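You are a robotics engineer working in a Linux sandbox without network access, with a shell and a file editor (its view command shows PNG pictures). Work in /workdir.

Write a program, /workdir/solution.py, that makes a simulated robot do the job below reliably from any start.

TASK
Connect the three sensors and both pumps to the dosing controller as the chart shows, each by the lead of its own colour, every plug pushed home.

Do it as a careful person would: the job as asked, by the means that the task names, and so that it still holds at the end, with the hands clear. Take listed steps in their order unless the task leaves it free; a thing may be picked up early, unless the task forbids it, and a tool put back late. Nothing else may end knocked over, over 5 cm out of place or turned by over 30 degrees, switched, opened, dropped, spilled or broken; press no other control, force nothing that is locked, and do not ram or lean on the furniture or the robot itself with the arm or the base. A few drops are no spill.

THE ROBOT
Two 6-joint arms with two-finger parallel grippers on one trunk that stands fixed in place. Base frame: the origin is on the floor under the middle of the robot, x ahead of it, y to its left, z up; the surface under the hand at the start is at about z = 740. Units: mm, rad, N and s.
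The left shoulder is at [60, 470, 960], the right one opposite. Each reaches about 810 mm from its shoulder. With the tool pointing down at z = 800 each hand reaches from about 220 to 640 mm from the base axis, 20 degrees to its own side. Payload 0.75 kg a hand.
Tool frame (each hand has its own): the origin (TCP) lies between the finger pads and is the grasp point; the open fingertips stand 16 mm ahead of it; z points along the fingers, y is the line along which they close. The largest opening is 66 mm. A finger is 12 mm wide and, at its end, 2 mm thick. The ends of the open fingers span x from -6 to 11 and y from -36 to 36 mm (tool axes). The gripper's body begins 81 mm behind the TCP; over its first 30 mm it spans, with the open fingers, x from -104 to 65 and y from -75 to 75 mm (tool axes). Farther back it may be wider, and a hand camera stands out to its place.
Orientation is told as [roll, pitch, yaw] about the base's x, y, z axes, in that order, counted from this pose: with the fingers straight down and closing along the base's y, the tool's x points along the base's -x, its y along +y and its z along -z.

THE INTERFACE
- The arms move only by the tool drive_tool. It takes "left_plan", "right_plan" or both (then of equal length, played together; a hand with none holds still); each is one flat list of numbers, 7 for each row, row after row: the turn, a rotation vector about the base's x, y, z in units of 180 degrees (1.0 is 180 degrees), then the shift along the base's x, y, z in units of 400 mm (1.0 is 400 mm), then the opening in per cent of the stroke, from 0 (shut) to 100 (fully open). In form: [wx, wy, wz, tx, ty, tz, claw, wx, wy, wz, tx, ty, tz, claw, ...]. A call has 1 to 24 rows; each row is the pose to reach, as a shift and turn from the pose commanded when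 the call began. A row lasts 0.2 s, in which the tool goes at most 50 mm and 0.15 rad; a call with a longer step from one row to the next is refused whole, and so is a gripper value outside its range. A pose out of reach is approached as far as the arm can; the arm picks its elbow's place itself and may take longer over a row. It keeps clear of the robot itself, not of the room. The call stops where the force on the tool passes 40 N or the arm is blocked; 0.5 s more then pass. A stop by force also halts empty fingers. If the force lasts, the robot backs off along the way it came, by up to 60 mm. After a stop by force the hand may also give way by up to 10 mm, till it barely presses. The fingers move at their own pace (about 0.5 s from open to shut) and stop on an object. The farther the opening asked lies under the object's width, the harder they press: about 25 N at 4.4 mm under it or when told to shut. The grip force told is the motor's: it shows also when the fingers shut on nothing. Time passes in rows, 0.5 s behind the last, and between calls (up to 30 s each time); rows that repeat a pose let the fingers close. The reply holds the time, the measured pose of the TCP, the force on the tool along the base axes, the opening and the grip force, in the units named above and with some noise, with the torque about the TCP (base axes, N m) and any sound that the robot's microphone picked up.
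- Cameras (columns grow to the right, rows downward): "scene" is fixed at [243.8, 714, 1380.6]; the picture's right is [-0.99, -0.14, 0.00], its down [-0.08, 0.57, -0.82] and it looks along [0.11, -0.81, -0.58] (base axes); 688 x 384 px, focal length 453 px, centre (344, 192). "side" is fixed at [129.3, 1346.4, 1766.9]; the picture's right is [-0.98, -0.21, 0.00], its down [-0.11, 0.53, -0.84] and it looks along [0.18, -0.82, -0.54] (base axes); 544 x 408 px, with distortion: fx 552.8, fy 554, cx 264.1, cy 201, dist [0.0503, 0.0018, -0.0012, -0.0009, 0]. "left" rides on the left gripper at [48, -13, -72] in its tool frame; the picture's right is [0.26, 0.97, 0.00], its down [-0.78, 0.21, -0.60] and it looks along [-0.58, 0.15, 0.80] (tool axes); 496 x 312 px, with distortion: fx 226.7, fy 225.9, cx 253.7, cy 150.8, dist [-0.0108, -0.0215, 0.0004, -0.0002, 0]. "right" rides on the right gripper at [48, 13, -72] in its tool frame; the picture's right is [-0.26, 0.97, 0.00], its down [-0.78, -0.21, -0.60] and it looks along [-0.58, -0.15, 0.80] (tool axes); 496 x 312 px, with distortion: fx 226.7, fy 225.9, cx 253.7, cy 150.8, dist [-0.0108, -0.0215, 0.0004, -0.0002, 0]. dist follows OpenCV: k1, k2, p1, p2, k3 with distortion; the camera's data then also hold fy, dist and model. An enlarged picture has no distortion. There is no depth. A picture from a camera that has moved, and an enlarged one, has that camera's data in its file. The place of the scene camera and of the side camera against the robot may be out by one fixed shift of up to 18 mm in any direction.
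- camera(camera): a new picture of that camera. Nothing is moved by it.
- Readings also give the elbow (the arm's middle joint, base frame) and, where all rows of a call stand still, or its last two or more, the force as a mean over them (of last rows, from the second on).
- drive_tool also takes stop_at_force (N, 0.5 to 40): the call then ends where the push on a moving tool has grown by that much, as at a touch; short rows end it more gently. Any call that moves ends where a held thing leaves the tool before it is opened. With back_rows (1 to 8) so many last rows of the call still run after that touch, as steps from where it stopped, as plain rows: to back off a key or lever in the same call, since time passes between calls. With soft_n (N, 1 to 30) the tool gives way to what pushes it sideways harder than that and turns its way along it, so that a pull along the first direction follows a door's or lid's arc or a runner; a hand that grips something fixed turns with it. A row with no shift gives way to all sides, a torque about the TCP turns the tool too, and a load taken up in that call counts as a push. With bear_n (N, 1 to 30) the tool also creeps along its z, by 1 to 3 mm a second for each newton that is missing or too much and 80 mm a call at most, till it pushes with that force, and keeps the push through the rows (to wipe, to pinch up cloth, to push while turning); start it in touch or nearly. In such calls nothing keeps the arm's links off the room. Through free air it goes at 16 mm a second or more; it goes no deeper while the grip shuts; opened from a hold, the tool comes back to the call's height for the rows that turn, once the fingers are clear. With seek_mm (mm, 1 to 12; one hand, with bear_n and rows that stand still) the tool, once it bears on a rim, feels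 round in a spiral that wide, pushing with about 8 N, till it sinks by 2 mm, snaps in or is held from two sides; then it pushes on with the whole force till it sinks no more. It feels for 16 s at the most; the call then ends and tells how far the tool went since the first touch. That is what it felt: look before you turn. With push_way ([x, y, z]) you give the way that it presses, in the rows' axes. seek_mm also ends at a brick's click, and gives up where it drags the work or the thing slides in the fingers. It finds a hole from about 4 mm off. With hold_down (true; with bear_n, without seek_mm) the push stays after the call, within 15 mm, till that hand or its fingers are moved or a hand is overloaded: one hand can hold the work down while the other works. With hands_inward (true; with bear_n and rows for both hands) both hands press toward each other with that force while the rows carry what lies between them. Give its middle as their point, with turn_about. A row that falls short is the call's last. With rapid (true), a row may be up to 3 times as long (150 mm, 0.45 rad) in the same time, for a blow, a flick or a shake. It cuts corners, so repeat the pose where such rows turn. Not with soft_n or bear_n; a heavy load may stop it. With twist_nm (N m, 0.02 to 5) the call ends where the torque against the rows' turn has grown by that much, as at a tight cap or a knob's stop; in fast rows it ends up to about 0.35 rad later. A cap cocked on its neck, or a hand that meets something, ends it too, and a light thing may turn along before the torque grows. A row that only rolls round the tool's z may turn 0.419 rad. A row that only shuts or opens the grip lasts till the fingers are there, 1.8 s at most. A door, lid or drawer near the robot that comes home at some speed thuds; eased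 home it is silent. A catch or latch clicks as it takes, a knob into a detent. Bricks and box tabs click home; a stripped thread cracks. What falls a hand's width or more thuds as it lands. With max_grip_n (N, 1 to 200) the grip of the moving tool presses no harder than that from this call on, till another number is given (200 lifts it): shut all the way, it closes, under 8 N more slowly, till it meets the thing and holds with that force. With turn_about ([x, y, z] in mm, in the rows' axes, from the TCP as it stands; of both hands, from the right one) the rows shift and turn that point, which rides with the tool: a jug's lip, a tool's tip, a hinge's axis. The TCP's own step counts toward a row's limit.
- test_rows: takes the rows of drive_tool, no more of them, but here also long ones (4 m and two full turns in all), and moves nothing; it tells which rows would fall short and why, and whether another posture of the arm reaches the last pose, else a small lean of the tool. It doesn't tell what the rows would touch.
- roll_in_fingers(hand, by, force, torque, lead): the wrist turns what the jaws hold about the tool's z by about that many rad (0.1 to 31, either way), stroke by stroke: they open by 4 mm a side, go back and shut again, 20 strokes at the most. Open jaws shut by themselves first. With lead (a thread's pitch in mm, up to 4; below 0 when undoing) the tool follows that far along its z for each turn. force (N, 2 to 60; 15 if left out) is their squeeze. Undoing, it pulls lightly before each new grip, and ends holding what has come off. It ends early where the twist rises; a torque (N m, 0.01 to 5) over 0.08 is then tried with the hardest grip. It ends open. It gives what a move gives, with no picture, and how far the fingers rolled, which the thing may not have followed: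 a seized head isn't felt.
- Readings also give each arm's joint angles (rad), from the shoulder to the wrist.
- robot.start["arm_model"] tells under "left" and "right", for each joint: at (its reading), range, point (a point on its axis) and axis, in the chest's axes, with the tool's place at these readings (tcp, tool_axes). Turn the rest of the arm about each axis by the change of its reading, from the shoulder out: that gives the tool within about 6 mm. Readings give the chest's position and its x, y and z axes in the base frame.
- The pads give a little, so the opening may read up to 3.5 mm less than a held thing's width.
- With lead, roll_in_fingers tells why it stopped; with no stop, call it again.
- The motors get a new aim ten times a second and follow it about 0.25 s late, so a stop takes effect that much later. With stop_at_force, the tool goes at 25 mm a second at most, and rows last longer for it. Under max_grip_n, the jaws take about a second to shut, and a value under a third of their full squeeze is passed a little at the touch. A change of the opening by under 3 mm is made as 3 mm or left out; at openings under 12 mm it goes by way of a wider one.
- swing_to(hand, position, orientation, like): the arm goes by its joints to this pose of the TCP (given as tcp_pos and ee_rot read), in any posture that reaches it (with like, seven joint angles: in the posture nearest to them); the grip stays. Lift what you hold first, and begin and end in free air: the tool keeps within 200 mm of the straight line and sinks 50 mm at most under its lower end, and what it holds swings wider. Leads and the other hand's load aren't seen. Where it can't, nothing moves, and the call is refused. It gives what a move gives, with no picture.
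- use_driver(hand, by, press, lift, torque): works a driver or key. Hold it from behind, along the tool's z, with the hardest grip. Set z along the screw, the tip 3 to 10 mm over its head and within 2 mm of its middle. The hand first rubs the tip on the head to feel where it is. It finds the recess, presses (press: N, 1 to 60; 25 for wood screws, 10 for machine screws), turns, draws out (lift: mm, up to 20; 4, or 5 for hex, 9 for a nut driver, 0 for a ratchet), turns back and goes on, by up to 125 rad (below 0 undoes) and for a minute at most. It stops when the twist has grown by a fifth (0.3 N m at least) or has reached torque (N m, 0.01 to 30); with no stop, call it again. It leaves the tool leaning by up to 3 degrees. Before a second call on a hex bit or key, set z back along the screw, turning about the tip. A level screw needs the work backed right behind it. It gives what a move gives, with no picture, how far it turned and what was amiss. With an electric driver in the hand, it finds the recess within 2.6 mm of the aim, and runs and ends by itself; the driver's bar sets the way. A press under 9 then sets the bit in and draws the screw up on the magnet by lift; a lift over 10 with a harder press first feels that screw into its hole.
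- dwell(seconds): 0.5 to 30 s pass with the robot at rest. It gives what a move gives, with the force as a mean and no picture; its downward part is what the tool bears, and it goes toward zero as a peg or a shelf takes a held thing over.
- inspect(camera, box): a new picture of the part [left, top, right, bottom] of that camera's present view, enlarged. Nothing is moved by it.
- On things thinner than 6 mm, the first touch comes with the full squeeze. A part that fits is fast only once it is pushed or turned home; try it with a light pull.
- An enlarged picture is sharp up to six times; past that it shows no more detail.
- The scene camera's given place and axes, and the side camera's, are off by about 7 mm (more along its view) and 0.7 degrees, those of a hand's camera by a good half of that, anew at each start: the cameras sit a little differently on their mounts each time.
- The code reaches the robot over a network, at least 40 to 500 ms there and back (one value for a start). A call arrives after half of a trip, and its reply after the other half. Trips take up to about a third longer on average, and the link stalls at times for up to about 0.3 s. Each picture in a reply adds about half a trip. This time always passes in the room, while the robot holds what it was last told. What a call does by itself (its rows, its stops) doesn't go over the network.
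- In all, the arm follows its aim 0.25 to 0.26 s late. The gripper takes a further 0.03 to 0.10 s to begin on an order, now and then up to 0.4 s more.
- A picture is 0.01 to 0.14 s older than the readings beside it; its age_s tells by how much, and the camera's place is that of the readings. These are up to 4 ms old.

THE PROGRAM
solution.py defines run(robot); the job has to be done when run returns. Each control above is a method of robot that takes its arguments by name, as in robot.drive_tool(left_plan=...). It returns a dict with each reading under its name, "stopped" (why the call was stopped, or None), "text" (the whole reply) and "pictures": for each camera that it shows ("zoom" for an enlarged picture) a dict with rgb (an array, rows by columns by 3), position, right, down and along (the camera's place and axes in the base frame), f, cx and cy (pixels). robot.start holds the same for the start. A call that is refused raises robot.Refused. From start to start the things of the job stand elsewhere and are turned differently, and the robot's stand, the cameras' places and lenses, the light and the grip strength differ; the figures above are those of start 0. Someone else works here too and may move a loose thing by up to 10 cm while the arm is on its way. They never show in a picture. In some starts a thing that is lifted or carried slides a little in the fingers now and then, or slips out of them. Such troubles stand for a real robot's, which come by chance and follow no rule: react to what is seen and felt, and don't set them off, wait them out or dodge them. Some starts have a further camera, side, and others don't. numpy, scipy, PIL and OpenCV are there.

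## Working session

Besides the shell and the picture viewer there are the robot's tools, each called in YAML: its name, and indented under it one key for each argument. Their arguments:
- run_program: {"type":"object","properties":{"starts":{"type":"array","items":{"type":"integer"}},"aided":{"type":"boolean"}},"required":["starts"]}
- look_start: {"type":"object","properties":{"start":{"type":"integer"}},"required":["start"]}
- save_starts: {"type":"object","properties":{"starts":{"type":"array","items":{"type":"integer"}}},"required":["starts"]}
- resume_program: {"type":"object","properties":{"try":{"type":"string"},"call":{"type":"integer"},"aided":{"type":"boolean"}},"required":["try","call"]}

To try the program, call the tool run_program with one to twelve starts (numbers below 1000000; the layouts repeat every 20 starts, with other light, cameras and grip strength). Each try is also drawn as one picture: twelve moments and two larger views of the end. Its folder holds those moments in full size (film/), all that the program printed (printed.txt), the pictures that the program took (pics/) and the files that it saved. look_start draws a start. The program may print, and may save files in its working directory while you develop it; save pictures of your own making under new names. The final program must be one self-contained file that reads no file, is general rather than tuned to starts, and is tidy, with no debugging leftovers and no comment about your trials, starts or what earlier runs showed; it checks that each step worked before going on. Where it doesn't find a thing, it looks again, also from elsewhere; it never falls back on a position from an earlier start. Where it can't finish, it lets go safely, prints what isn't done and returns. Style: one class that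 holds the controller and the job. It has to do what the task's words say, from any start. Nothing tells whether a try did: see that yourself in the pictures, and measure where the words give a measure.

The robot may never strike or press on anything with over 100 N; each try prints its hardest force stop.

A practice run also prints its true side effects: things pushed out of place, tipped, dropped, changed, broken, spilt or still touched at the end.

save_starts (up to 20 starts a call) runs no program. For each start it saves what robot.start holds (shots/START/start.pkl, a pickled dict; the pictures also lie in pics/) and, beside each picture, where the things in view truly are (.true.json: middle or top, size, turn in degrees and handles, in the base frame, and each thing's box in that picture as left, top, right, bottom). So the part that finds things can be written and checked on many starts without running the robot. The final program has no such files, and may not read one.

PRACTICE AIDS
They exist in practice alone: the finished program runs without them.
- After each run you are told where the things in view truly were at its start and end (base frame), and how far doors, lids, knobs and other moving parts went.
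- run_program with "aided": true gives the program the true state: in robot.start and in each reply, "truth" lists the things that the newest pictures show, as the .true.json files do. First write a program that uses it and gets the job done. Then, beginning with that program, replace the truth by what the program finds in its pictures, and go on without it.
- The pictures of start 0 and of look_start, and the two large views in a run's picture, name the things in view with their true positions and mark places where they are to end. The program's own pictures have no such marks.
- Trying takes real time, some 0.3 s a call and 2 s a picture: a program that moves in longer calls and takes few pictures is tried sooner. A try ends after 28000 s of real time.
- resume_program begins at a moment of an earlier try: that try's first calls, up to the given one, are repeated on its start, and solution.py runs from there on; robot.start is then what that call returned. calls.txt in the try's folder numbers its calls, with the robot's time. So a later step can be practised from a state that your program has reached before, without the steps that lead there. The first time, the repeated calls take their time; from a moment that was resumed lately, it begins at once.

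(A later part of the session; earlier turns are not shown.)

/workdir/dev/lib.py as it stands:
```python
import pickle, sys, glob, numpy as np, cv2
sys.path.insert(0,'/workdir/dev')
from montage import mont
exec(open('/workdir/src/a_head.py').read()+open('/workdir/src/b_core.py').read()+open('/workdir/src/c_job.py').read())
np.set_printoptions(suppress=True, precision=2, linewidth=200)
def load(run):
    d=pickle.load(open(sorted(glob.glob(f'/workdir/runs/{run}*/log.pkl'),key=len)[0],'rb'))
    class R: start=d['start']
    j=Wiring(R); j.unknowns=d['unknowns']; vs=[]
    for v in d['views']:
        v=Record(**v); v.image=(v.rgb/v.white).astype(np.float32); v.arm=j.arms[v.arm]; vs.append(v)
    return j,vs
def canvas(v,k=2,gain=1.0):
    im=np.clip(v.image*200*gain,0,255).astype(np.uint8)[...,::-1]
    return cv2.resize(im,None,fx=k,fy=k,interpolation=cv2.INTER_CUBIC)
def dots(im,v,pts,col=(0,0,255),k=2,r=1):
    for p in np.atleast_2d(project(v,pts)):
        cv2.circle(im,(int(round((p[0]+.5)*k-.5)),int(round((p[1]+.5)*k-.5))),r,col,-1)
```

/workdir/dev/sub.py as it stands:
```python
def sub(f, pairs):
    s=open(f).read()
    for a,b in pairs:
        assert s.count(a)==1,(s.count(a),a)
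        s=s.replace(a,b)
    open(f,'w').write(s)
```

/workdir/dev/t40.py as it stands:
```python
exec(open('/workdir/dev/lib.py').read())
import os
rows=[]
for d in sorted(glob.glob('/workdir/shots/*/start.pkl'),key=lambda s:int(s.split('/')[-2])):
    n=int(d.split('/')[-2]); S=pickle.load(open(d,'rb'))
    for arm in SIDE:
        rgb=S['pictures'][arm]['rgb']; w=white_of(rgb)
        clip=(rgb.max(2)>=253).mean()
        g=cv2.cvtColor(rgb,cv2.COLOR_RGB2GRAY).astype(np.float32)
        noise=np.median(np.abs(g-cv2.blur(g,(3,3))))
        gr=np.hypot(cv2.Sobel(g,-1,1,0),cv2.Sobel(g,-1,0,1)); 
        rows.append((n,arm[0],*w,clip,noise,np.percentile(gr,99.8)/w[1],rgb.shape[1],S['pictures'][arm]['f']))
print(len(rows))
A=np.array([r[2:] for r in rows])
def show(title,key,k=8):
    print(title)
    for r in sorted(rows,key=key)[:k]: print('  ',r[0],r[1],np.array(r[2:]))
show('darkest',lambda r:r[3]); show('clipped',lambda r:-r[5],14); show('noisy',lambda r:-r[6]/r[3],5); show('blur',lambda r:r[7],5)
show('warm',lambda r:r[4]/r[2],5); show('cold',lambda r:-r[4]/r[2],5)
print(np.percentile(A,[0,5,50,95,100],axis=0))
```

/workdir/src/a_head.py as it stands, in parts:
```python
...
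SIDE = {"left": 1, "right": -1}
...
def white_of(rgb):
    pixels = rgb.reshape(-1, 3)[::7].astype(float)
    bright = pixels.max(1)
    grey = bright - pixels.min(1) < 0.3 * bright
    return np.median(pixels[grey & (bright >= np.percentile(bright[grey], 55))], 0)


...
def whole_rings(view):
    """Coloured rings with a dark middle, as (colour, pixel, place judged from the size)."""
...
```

View /workdir/dev/m.png

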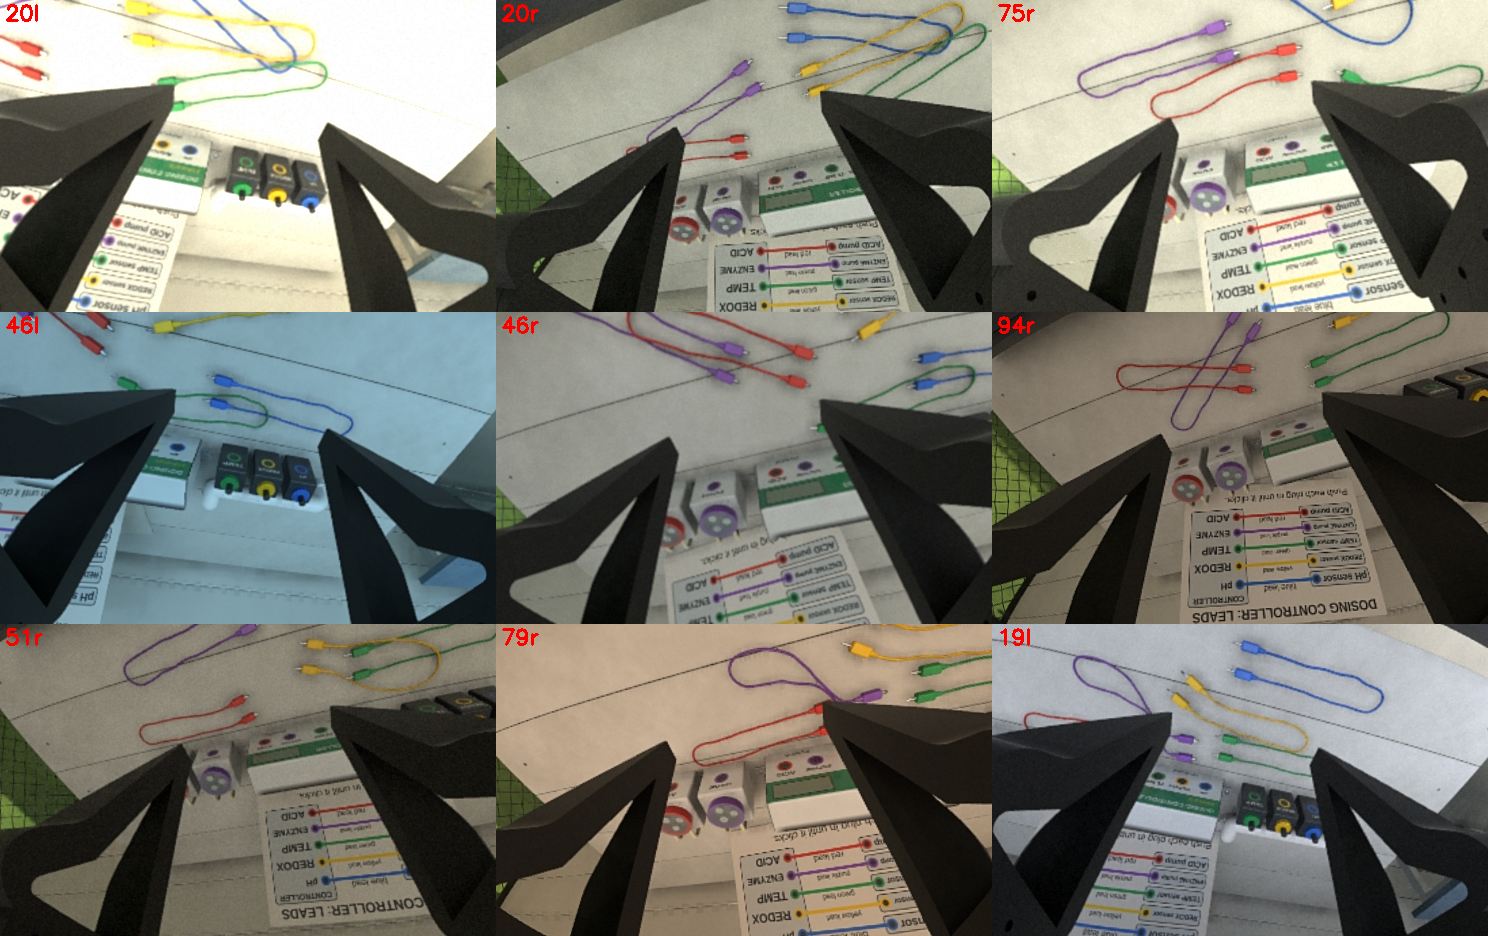

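save_starts:
  starts: [200,201,202,203,204,205,206,207,208,209,210,211,212,213,214,215,216,217,218,219]

```text
shots/200: start.pkl, pics/000_scene.true.json, pics/000_right.true.json, pics/000_left.true.json, pics/000_side.true.json
shots/201: start.pkl, pics/000_scene.true.json, pics/000_right.true.json, pics/000_left.true.json, pics/000_side.true.json
shots/202: start.pkl, pics/000_scene.true.json, pics/000_right.true.json, pics/000_left.true.json, pics/000_side.true.json
shots/203: start.pkl, pics/000_scene.true.json, pics/000_right.true.json, pics/000_left.true.json, pics/000_side.true.json
shots/204: start.pkl, pics/000_scene.true.json, pics/000_right.true.json, pics/000_left.true.json, pics/000_side.true.json
shots/205: start.pkl, pics/000_scene.true.json, pics/000_right.true.json, pics/000_left.true.json, pics/000_side.true.json
shots/206: start.pkl, pics/000_scene.true.json, pics/000_right.true.json, pics/000_left.true.json, pics/000_side.true.json
shots/207: start.pkl, pics/000_scene.true.json, pics/000_right.true.json, pics/000_left.true.json, pics/000_side.true.json
shots/208: start.pkl, pics/000_scene.true.json, pics/000_right.true.json, pics/000_left.true.json, pics/000_side.true.json
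shots/209: start.pkl, pics/000_scene.true.json, pics/000_right.true.json, pics/000_left.true.json, pics/000_side.true.json
shots/210: start.pkl, pics/000_scene.true.json, pics/000_right.true.json, pics/000_left.true.json, pics/000_side.true.json
shots/211: start.pkl, pics/000_scene.true.json, pics/000_right.true.json, pics/000_left.true.json, pics/000_side.true.json
shots/212: start.pkl, pics/000_scene.true.json, pics/000_right.true.json, pics/000_left.true.json, pics/000_side.true.json
shots/213: start.pkl, pics/000_scene.true.json, pics/000_right.true.json, pics/000_left.true.json, pics/000_side.true.json
shots/214: start.pkl, pics/000_scene.true.json, pics/000_right.true.json, pics/000_left.true.json, pics/000_side.true.json
shots/215: start.pkl, pics/000_scene.true.json, pics/000_right.true.json, pics/000_left.true.json, pics/000_side.true.json
shots/216: start.pkl, pics/000_scene.true.json, pics/000_right.true.json, pics/000_left.true.json, pics/000_side.true.json
shots/217: start.pkl, pics/000_scene.true.json, pics/000_right.true.json, pics/000_left.true.json, pics/000_side.true.json
shots/218: start.pkl, pics/000_scene.true.json, pics/000_right.true.json, pics/000_left.true.json, pics/000_side.true.json
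shots/219: start.pkl, pics/000_scene.true.json, pics/000_right.true.json, pics/000_left.true.json, pics/000_side.true.json
```

save_starts:
  starts: [220,221,222,223,224,225,226,227,228,229,230,231,232,233,234,235,236,237,238,239]

```text
shots/220: start.pkl, pics/000_scene.true.json, pics/000_right.true.json, pics/000_left.true.json, pics/000_side.true.json
shots/221: start.pkl, pics/000_scene.true.json, pics/000_right.true.json, pics/000_left.true.json, pics/000_side.true.json
shots/222: start.pkl, pics/000_scene.true.json, pics/000_right.true.json, pics/000_left.true.json, pics/000_side.true.json
shots/223: start.pkl, pics/000_scene.true.json, pics/000_right.true.json, pics/000_left.true.json, pics/000_side.true.json
shots/224: start.pkl, pics/000_scene.true.json, pics/000_right.true.json, pics/000_left.true.json, pics/000_side.true.json
shots/225: start.pkl, pics/000_scene.true.json, pics/000_right.true.json, pics/000_left.true.json, pics/000_side.true.json
shots/226: start.pkl, pics/000_scene.true.json, pics/000_right.true.json, pics/000_left.true.json, pics/000_side.true.json
shots/227: start.pkl, pics/000_scene.true.json, pics/000_right.true.json, pics/000_left.true.json, pics/000_side.true.json
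shots/228: start.pkl, pics/000_scene.true.json, pics/000_right.true.json, pics/000_left.true.json, pics/000_side.true.json
shots/229: start.pkl, pics/000_scene.true.json, pics/000_right.true.json, pics/000_left.true.json, pics/000_side.true.json
shots/230: start.pkl, pics/000_scene.true.json, pics/000_right.true.json, pics/000_left.true.json, pics/000_side.true.json
shots/231: start.pkl, pics/000_scene.true.json, pics/000_right.true.json, pics/000_left.true.json, pics/000_side.true.json
shots/232: start.pkl, pics/000_scene.true.json, pics/000_right.true.json, pics/000_left.true.json, pics/000_side.true.json
shots/233: start.pkl, pics/000_scene.true.json, pics/000_right.true.json, pics/000_left.true.json, pics/000_side.true.json
shots/234: start.pkl, pics/000_scene.true.json, pics/000_right.true.json, pics/000_left.true.json, pics/000_side.true.json
shots/235: start.pkl, pics/000_scene.true.json, pics/000_right.true.json, pics/000_left.true.json, pics/000_side.true.json
shots/236: start.pkl, pics/000_scene.true.json, pics/000_right.true.json, pics/000_left.true.json, pics/000_side.true.json
shots/237: start.pkl, pics/000_scene.true.json, pics/000_right.true.json, pics/000_left.true.json, pics/000_side.true.json
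shots/238: start.pkl, pics/000_scene.true.json, pics/000_right.true.json, pics/000_left.true.json, pics/000_side.true.json
shots/239: start.pkl, pics/000_scene.true.json, pics/000_right.true.json, pics/000_left.true.json, pics/000_side.true.json
```

save_starts:
  starts: [240,241,242,243,244,245,246,247,248,249,250,251,252,253,254,255,256,257,258,259]

```text
shots/240: start.pkl, pics/000_scene.true.json, pics/000_right.true.json, pics/000_left.true.json, pics/000_side.true.json
shots/241: start.pkl, pics/000_scene.true.json, pics/000_right.true.json, pics/000_left.true.json, pics/000_side.true.json
shots/242: start.pkl, pics/000_scene.true.json, pics/000_right.true.json, pics/000_left.true.json, pics/000_side.true.json
shots/243: start.pkl, pics/000_scene.true.json, pics/000_right.true.json, pics/000_left.true.json, pics/000_side.true.json
shots/244: start.pkl, pics/000_scene.true.json, pics/000_right.true.json, pics/000_left.true.json, pics/000_side.true.json
shots/245: start.pkl, pics/000_scene.true.json, pics/000_right.true.json, pics/000_left.true.json, pics/000_side.true.json
shots/246: start.pkl, pics/000_scene.true.json, pics/000_right.true.json, pics/000_left.true.json, pics/000_side.true.json
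shots/247: start.pkl, pics/000_scene.true.json, pics/000_right.true.json, pics/000_left.true.json, pics/000_side.true.json
shots/248: start.pkl, pics/000_scene.true.json, pics/000_right.true.json, pics/000_left.true.json, pics/000_side.true.json
shots/249: start.pkl, pics/000_scene.true.json, pics/000_right.true.json, pics/000_left.true.json, pics/000_side.true.json
shots/250: start.pkl, pics/000_scene.true.json, pics/000_right.true.json, pics/000_left.true.json, pics/000_side.true.json
shots/251: start.pkl, pics/000_scene.true.json, pics/000_right.true.json, pics/000_left.true.json, pics/000_side.true.json
shots/252: start.pkl, pics/000_scene.true.json, pics/000_right.true.json, pics/000_left.true.json, pics/000_side.true.json
shots/253: start.pkl, pics/000_scene.true.json, pics/000_right.true.json, pics/000_left.true.json, pics/000_side.true.json
shots/254: start.pkl, pics/000_scene.true.json, pics/000_right.true.json, pics/000_left.true.json, pics/000_side.true.json
shots/255: start.pkl, pics/000_scene.true.json, pics/000_right.true.json, pics/000_left.true.json, pics/000_side.true.json
shots/256: start.pkl, pics/000_scene.true.json, pics/000_right.true.json, pics/000_left.true.json, pics/000_side.true.json
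shots/257: start.pkl, pics/000_scene.true.json, pics/000_right.true.json, pics/000_left.true.json, pics/000_side.true.json
shots/258: start.pkl, pics/000_scene.true.json, pics/000_right.true.json, pics/000_left.true.json, pics/000_side.true.json
shots/259: start.pkl, pics/000_scene.true.json, pics/000_right.true.json, pics/000_left.true.json, pics/000_side.true.json
```

save_starts:
  starts: [260,261,262,263,264,265,266,267,268,269,270,271,272,273,274,275,276,277,278,279]

```text
shots/260: start.pkl, pics/000_scene.true.json, pics/000_right.true.json, pics/000_left.true.json, pics/000_side.true.json
shots/261: start.pkl, pics/000_scene.true.json, pics/000_right.true.json, pics/000_left.true.json, pics/000_side.true.json
shots/262: start.pkl, pics/000_scene.true.json, pics/000_right.true.json, pics/000_left.true.json, pics/000_side.true.json
shots/263: start.pkl, pics/000_scene.true.json, pics/000_right.true.json, pics/000_left.true.json, pics/000_side.true.json
shots/264: start.pkl, pics/000_scene.true.json, pics/000_right.true.json, pics/000_left.true.json, pics/000_side.true.json
shots/265: start.pkl, pics/000_scene.true.json, pics/000_right.true.json, pics/000_left.true.json, pics/000_side.true.json
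shots/266: start.pkl, pics/000_scene.true.json, pics/000_right.true.json, pics/000_left.true.json, pics/000_side.true.json
shots/267: start.pkl, pics/000_scene.true.json, pics/000_right.true.json, pics/000_left.true.json, pics/000_side.true.json
shots/268: start.pkl, pics/000_scene.true.json, pics/000_right.true.json, pics/000_left.true.json, pics/000_side.true.json
shots/269: start.pkl, pics/000_scene.true.json, pics/000_right.true.json, pics/000_left.true.json, pics/000_side.true.json
shots/270: start.pkl, pics/000_scene.true.json, pics/000_right.true.json, pics/000_left.true.json, pics/000_side.true.json
shots/271: start.pkl, pics/000_scene.true.json, pics/000_right.true.json, pics/000_left.true.json, pics/000_side.true.json
shots/272: start.pkl, pics/000_scene.true.json, pics/000_right.true.json, pics/000_left.true.json, pics/000_side.true.json
shots/273: start.pkl, pics/000_scene.true.json, pics/000_right.true.json, pics/000_left.true.json, pics/000_side.true.json
shots/274: start.pkl, pics/000_scene.true.json, pics/000_right.true.json, pics/000_left.true.json, pics/000_side.true.json
shots/275: start.pkl, pics/000_scene.true.json, pics/000_right.true.json, pics/000_left.true.json, pics/000_side.true.json
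shots/276: start.pkl, pics/000_scene.true.json, pics/000_right.true.json, pics/000_left.true.json, pics/000_side.true.json
shots/277: start.pkl, pics/000_scene.true.json, pics/000_right.true.json, pics/000_left.true.json, pics/000_side.true.json
shots/278: start.pkl, pics/000_scene.true.json, pics/000_right.true.json, pics/000_left.true.json, pics/000_side.true.json
shots/279: start.pkl, pics/000_scene.true.json, pics/000_right.true.json, pics/000_left.true.json, pics/000_side.true.json
```

```bash
cd /workdir; cp -r src src_v4; python3 - <<'EOF'
exec(open('dev/sub.py').read())
sub('src/a_head.py',[('''    pixels = rgb.reshape(-1, 3)[::7].astype(float)
    bright = pixels.max(1)
    grey = bright - pixels.min(1) < 0.3 * bright
    return np.median(pixels[grey & (bright >= np.percentile(bright[grey], 55))], 0)
''','''    """What a camera makes of white: the level of the bright pixels, in the hue of those not burnt out."""
    pixels = rgb.reshape(-1, 3)[::7] + 0.5
    level = np.percentile(pixels.mean(1), 78)
    pixels = pixels[pixels.max(1) < 250]
    pixels = pixels[pixels.mean(1) > 0.55 * level]
    return level * np.median(pixels / pixels.mean(1, keepdims=True), axis=0)
''')])
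EOF
python3 dev/t40.py
cat > dev/t42.py <<'EOF'
exec(open('/workdir/dev/lib.py').read())
def old(rgb):
    pixels = rgb.reshape(-1, 3)[::7].astype(float)
    bright = pixels.max(1)
    grey = bright - pixels.min(1) < 0.3 * bright
    return np.median(pixels[grey & (bright >= np.percentile(bright[grey], 55))], 0)
R=[]
for d in sorted(glob.glob('/workdir/shots/*/start.pkl'),key=lambda s:int(s.split('/')[-2])):
    n=int(d.split('/')[-2]); S=pickle.load(open(d,'rb'))
    for arm in SIDE:
        rgb=S['pictures'][arm]['rgb']; r=white_of(rgb)/old(rgb); R.append(r)
        if np.ptp(r)>0.035 or abs(r[1]-1)>0.05: print(n,arm,white_of(rgb),old(rgb))
print(np.percentile(R,[0,5,50,95,100],axis=0).round(3).tolist())
EOF
python3 dev/t42.py
```

```text
320
darkest
   238 r [107.01 106.89  99.5    0.     1.     2.22 496.   226.7 ]
   94 r [136.52 125.44 109.54   0.     1.     3.28 496.   226.7 ]
   51 r [135.35 129.35 113.88   0.     1.56   2.58 496.   226.7 ]
   16 r [145.95 132.5  113.98   0.     0.56   2.04 496.   226.7 ]
   96 r [137.79 133.24 113.43   0.     0.89   2.87 496.   226.7 ]
   41 l [140.06 133.87 121.57   0.     0.67   2.42 496.   226.7 ]
   227 r [142.95 135.92 114.63   0.     1.11   2.83 496.   226.7 ]
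   74 r [134.52 136.08 124.72   0.     0.67   2.6  496.   226.7 ]
clipped
   20 l [271.28 263.32 226.15   0.42   1.     2.24 496.   226.7 ]
   75 r [236.85 233.31 208.27   0.05   1.67   2.43 496.   226.7 ]
   267 l [206.87 192.75 161.98   0.02   1.33   2.2  496.   226.7 ]
   218 l [207.29 195.94 171.34   0.01   1.11   3.03 496.   226.7 ]
   5 l [215.36 219.49 196.75   0.01   0.56   1.85 496.   226.7 ]
   257 l [217.22 207.16 186.12   0.     1.33   1.92 496.   226.7 ]
   42 l [215.79 217.55 216.18   0.     1.     2.4  496.   226.7 ]
   2 r [196.7  204.89 189.86   0.     0.67   2.69 496.   226.7 ]
   60 l [207.21 201.07 178.37   0.     0.78   2.93 496.   226.7 ]
   1 r [193.73 192.19 173.67   0.     0.89   2.27 496.   226.7 ]
   8 r [193.71 192.87 173.91   0.     0.78   2.8  496.   226.7 ]
   207 r [208.83 175.85 145.72   0.     0.89   2.94 496.   226.7 ]
   68 l [214.15 196.88 168.47   0.     0.89   2.7  496.   226.7 ]
   218 r [234.55 226.48 202.4    0.     0.67   1.79 496.   226.7 ]
noisy
   51 r [135.35 129.35 113.88   0.     1.56   2.58 496.   226.7 ]
   273 r [142.09 138.09 121.47   0.     1.56   2.92 496.   226.7 ]
   216 l [151.83 140.96 118.83   0.     1.56   2.08 496.   226.7 ]
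   233 l [144.89 147.01 131.61   0.     1.56   2.87 496.   226.7 ]
   246 l [148.56 147.62 131.36   0.     1.56   2.94 496.   226.7 ]
blur
   276 r [185.62 174.34 156.53   0.     0.56   1.76 496.   226.7 ]
   218 r [234.55 226.48 202.4    0.     0.67   1.79 496.   226.7 ]
   5 l [215.36 219.49 196.75   0.01   0.56   1.85 496.   226.7 ]
   226 r [136.82 145.1  142.49   0.     1.33   1.86 496.   226.7 ]
   201 r [177.06 175.59 159.83   0.     1.33   1.91 496.   226.7 ]
warm
   234 r [184.9  152.1  124.5    0.     1.11   2.29 496.   226.7 ]
   207 r [208.83 175.85 145.72   0.     0.89   2.94 496.   226.7 ]
   79 r [189.62 165.89 139.95   0.     0.78   2.84 496.   226.7 ]
   57 l [157.42 137.86 117.3    0.     1.22   2.48 496.   226.7 ]
   59 l [181.29 162.95 138.33   0.     0.56   2.37 496.   226.7 ]
cold
   46 l [128.53 165.02 178.98   0.     0.56   2.63 496.   226.7 ]
   19 l [178.41 182.86 188.17   0.     1.33   2.62 496.   226.7 ]
   226 r [136.82 145.1  142.49   0.     1.33   1.86 496.   226.7 ]
   260 r [156.85 164.73 158.85   0.     1.22   2.52 496.   226.7 ]
   260 l [165.22 173.68 166.7    0.     0.56   2.15 496.   226.7 ]
[[107.01 106.89  99.5    0.     0.44   1.76 496.   226.7 ]
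 [142.18 138.13 124.14   0.     0.56   2.02 496.   226.7 ]
 [168.61 165.79 149.63   0.     0.89   2.51 496.   226.7 ]
 [206.89 197.33 181.56   0.     1.56   3.03 496.   226.7 ]
 [271.28 263.32 226.15   0.42   1.67   3.29 496.   226.7 ]]
20 left [271.28 263.32 226.15] [255. 255. 253.]
234 right [184.9 152.1 124.5] [200. 169. 143.]
[[0.924, 0.9, 0.871], [0.991, 0.992, 0.987], [1.0, 1.001, 0.998], [1.006, 1.005, 1.004], [1.064, 1.033, 1.008]]
```

```bash
cd /workdir; cat > dev/t43.py <<'EOF'
exec(open('/workdir/dev/lib.py').read())
j,vs=load('019_start20')
print(j.arms['left'].white)
for v in vs[:8]:
    v.image=(v.rgb/j.arms[v.arm.name].white).astype(np.float32)
    print(v.n,v.kind,[(c,p.round()) for c,p,_ in whole_rings(v)])
EOF
python3 dev/t43.py; grep -n -B12 -A14 'c52 ' runs/019_start31/dbg.txt | cut -c1-220 | head -70
```

```text
[271.28 263.32 226.15]
0 calibrate []
1 calibrate []
2 calibrate [('blue', array([471., 129.])), ('blue', array([278.,  98.])), ('yellow', array([417., 121.])), ('yellow', array([240.,  91.])), ('green', array([363., 112.])), ('green', array([202.,  85.])), ('purple', array([151.,  77.])), ('purple', array([17., 55.])), ('red', array([109.,  70.]))]
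3 calibrate [('blue', array([345., 133.])), ('yellow', array([306., 135.])), ('green', array([270., 137.])), ('green', array([443., 127.])), ('purple', array([227., 140.])), ('red', array([193., 142.]))]
4 calibrate [('blue', array([351.,  98.])), ('blue', array([142.,  33.])), ('yellow', array([299.,  82.])), ('yellow', array([92., 18.])), ('green', array([242.,  64.]))]
5 calibrate [('blue', array([381., 140.])), ('blue', array([217., 130.])), ('yellow', array([332., 137.])), ('yellow', array([188., 128.])), ('green', array([285., 134.])), ('green', array([160., 126.]))]
6 calibrate [('blue', array([309.,  42.])), ('yellow', array([254.,  42.])), ('green', array([203.,  42.])), ('green', array([441.,  42.])), ('purple', array([138.,  42.])), ('red', array([88., 43.]))]
7 calibrate []
35-  close v15 re(435,-224,747 h104 q1.00 c0.0*) 0 28
36-    move right c39 t64.1 to [ 411.3 -234.2  786.6] err [-9.5 -3.8 -2.3] [-1.3  2.1  1. ] F [-5.7, -3.1, 5.9] 
37-    move right c40 t65.5 to [ 418.5 -232.4  774.8] err [ 1.  -4.6 -0.1] [-1.1  0.   0.1] F [-4.4, -2.2, 5.7] 
38-    move right c41 t66.6 to [ 418.5 -232.4  774.8] err [-2.8 -0.  -2.2] [-0.4  0.2  0.2] F [3.0, 1.3, 4.4] 
39-    move right c42 t67.7 to [ 418.5 -232.4  774.8] err [-2.   1.8  0.6] [ 0.7  0.9 -0.4] F [0.3, 0.8, -6.4] 
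40-    move right c43 t69.4 to [ 423.1 -231.2  767.1] err [0.9 0.7 1.7] [ 0.3 -0.3 -0.3] F [-6.5, -2.3, 5.6] 
41-    move right c44 t70.6 to [ 426.7 -230.3  761.2] err [ 0.1 -0.1  2.9] [-0.  -0.5 -0.1] F [-12.9, -6.4, 16.4] 
42-    move right c45 t71.7 to [ 426.7 -230.3  761.2] err [ 0.3 -0.1  2.8] [ 0.2 -0.2 -0.1] F [-16.7, -9.0, 18.7] 
43-  jaws 0 -> 16.0 32.5
44-    move right c50 t86.3 to [ 400.3 -233.5  827.4] err [-4.3  0.7 -5.1] [-0.   1.6  0.8] F [2.5, 2.3, -6.1] via
45-  held v17 q0.55 n30 change [-1.9  0.6 -1.9] [-43.8   4.3  -2.9]
46- INSERT c51 red roll -20
47:XX c52 t88.4 move: the arm did not get there
48-    move right c53 t89.8 to [ 394.1 -244.3  821.1] err [0.4 0.1 1.7] [-0.  0. -0.] F [3.2, 2.9, -6.2] via
49- LAY c53 red
50-XX c54 t91.4 move: the arm did not get there
51-  jaws 30 -> 30.0 0.1
52-XX c56 t94.1 move: the arm did not get there
53-    move right c58 t101.4 to [ 250. -380. 1000.] err [-6.3 17.3 14.4] [4.7 5.9 7.1] F [2.4, 1.5, -5.3] 
54-    move left c59 t104.8 to [386.3  31.1 877.8] err [-12.8  -4.3 -18.1] [ 0.7  1.7 -0.1] F [-1.8, 1.6, 1.3] 
55-  table v18 bl(243,-97,746 h-95 q1.00 c0.0) bl(285,-88,747 h71 q0.49 c0.0) ye(371,-94,747 h-110 q0.99 c0.0) ye(334,-81,747 h-108 q0.93 c0.0) gr(402,-4,745 h-85 q1.00 c0.3*) gr(361,-6,746 h-86 q0.93 c1.0*) pu(291,-185,
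56-PLAN c60 t104.8 grd left gr(402,-4,745 h-85 q1.00 c0.3*) lean 8 tilt 22 cost 0.3
57-    move left c61 t108.1 to [393.    4.8 806.4] err [-3.1  1.9 -4.5] [ 1.   1.2 -0.8] F [10.4, -13.3, -4.7] 
58-  close v19 gr(403,-5,745 h-86 q1.00 c0.3*) -6 24
59-    move left c63 t109.6 to [395.8   4.2 788.6] err [-0.3 -1.2  5.2] [-0.4 -0.1 -0.5] F [-9.7, 11.9, 3.6] 
60-    move left c64 t110.7 to [397.8   4.4 774.8] err [ 0.6 -0.5 -0.1] [ 0.2 -0.4 -0.7] F [-10.6, 12.4, 4.2] 
61-    move left c65 t112.0 to [399.    4.5 765.8] err [-0.  -1.1  0. ] [-0.5  0.1  0.3] F [-5.6, 5.9, 4.3] 
```

```bash
cd /workdir; cat > dev/t44.py <<'EOF'
exec(open('/workdir/dev/lib.py').read())
D=pickle.load(open('runs/019_start31/log.pkl','rb')); j,vs=load('019_start31'); arm=j.arms['right']
print('range',arm.middle-arm.travel,arm.middle+arm.travel)
for d in D['drives']:
    if 43<=d['call']<=58:
        r=d['reply']; print(d['call'],d['arm'],np.array(r['right_joint angles']),d['joints'],d['command'],r['right_tcp_pos'],r['right_ee_rot'],[l for l in r['text'].split('\n') if not l.startswith(('t:','left','right','chest'))])
EOF
python3 dev/t44.py; sed -n 48,58p runs/019_start31/calls.txt | cut -c1-200; grep -n 'PLAN c3[0-9] ' runs/019_start31/dbg.txt
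```

```text
range [-3.05 -1.82  0.03 -3.05 -1.83 -3.05] [3.05 1.22 3.11 3.05 2.2  3.05]
43 right [0.45 0.49 0.   2.22 2.2  0.31 2.71] [0.45 0.49 2.22 2.2  0.31 2.71] [0.46 0.51 2.22 2.34 0.32 2.57] [427.2, -237.4, 767.8] [-0.587, -0.33, 1.982] []
44 right [0.45 0.5  0.   2.21 2.22 0.31 2.68] [0.45 0.51 2.21 2.23 0.31 2.68] [0.45 0.54 2.2  2.35 0.33 2.56] [429.9, -237.3, 763.0] [-0.589, -0.324, 1.985] []
45 right [0.45 0.51 0.   2.21 2.2  0.32 2.7 ] [0.45 0.51 2.21 2.2  0.32 2.7 ] [0.45 0.55 2.19 2.33 0.33 2.58] [430.2, -237.3, 762.9] [-0.586, -0.33, 1.984] []
46 right [0.45 0.51 0.   2.2  2.2  0.32 2.7 ] [0.45 0.51 2.2  2.2  0.31 2.71] [0.45 0.55 2.19 2.33 0.33 2.58] [432.0, -236.5, 762.1] [-0.586, -0.33, 1.984] []
48 right [0.48 0.39 0.   2.27 2.03 0.24 0.59] [0.48 0.39 2.27 2.03 0.24 0.6 ] [0.47 0.38 2.28 2.12 0.28 0.5 ] [411.5, -239.4, 788.6] [0.14, 0.614, -2.051] []
49 right [ 0.47  0.31  0.    2.3   1.92  0.27 -1.98] [ 0.47  0.31  2.3   1.92  0.27 -1.98] [ 0.48  0.3   2.3   1.96  0.26 -2.02] [404.4, -237.7, 812.3] [0.218, -0.637, 0.534] []
50 right [ 0.47  0.27  0.    2.3   1.68  0.26 -3.02] [ 0.47  0.27  2.3   1.67  0.26 -3.02] [0.48 0.26 2.31 1.88 0.24 3.07] [400.1, -238.8, 821.9] [-0.56, -0.341, 1.991] []
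52 right [ 0.43  0.26  0.    2.28  1.32  0.32 -3.06] [ 0.43  0.26  2.28  1.32  0.32 -3.06] [ 0.44  0.28  2.27  1.44  0.32 -3.18] [398.5, -249.5, 821.1] [-0.574, -0.166, 2.316] []
53 right [ 0.43  0.26  0.    2.28  1.3   0.32 -3.05] [ 0.43  0.26  2.27  1.3   0.32 -3.04] [0.43 0.28 2.27 1.44 0.32 3.1 ] [398.9, -249.4, 822.8] [-0.574, -0.166, 2.316] []
54 right [ 0.41  0.26  0.    2.25  1.13  0.38 -3.06] [ 0.41  0.26  2.25  1.13  0.38 -3.06] [ 0.42  0.27  2.25  1.25  0.39 -3.18] [395.6, -250.3, 825.5] [-0.56, -0.105, 2.485] []
55 right [ 0.41  0.25  0.    2.25  1.12  0.38 -3.06] [ 0.41  0.25  2.25  1.12  0.38 -3.06] [0.42 0.27 2.25 1.25 0.39 3.1 ] [395.9, -250.2, 826.0] [-0.56, -0.101, 2.491] []
56 right [ 0.41  0.25  0.    2.24  1.06  0.38 -3.05] [ 0.42  0.25  2.24  1.06  0.38 -3.05] [ 0.42  0.27  2.23  1.19  0.39 -3.17] [397.0, -250.5, 827.2] [-0.553, -0.072, 2.534] []
57 right [ 0.32 -0.33  0.    2.19  0.28  1.32 -0.7 ] [ 0.32 -0.33  2.19  0.28  1.32 -0.7 ] [ 0.34 -0.37  2.26  0.31  1.24 -0.7 ] [271.1, -343.0, 984.2] [0.239, -0.135, 0.932] []
58 right [ 0.41 -0.43  0.    2.15  0.13  1.48 -0.14] [ 0.41 -0.43  2.15  0.13  1.48 -0.14] [ 0.44 -0.48  2.22  0.14  1.39 -0.1 ] [245.4, -360.9, 1014.2] [0.136, 0.04, 0.536] []
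48 83.4 s drive_tool
49 86.3 s drive_tool
50 86.5 s inspect
51 88.4 s drive_tool
52 89.8 s drive_tool
53 91.4 s drive_tool
54 93.1 s drive_tool
55 94.1 s drive_tool
56 99.7 s drive_tool
57 101.4 s drive_tool
58 104.8 s drive_tool
33:PLAN c33 t44.5 red right re(436,-223,746 h105 q1.00 c0.0*) lean -32 tilt 22 cost 9.2
```

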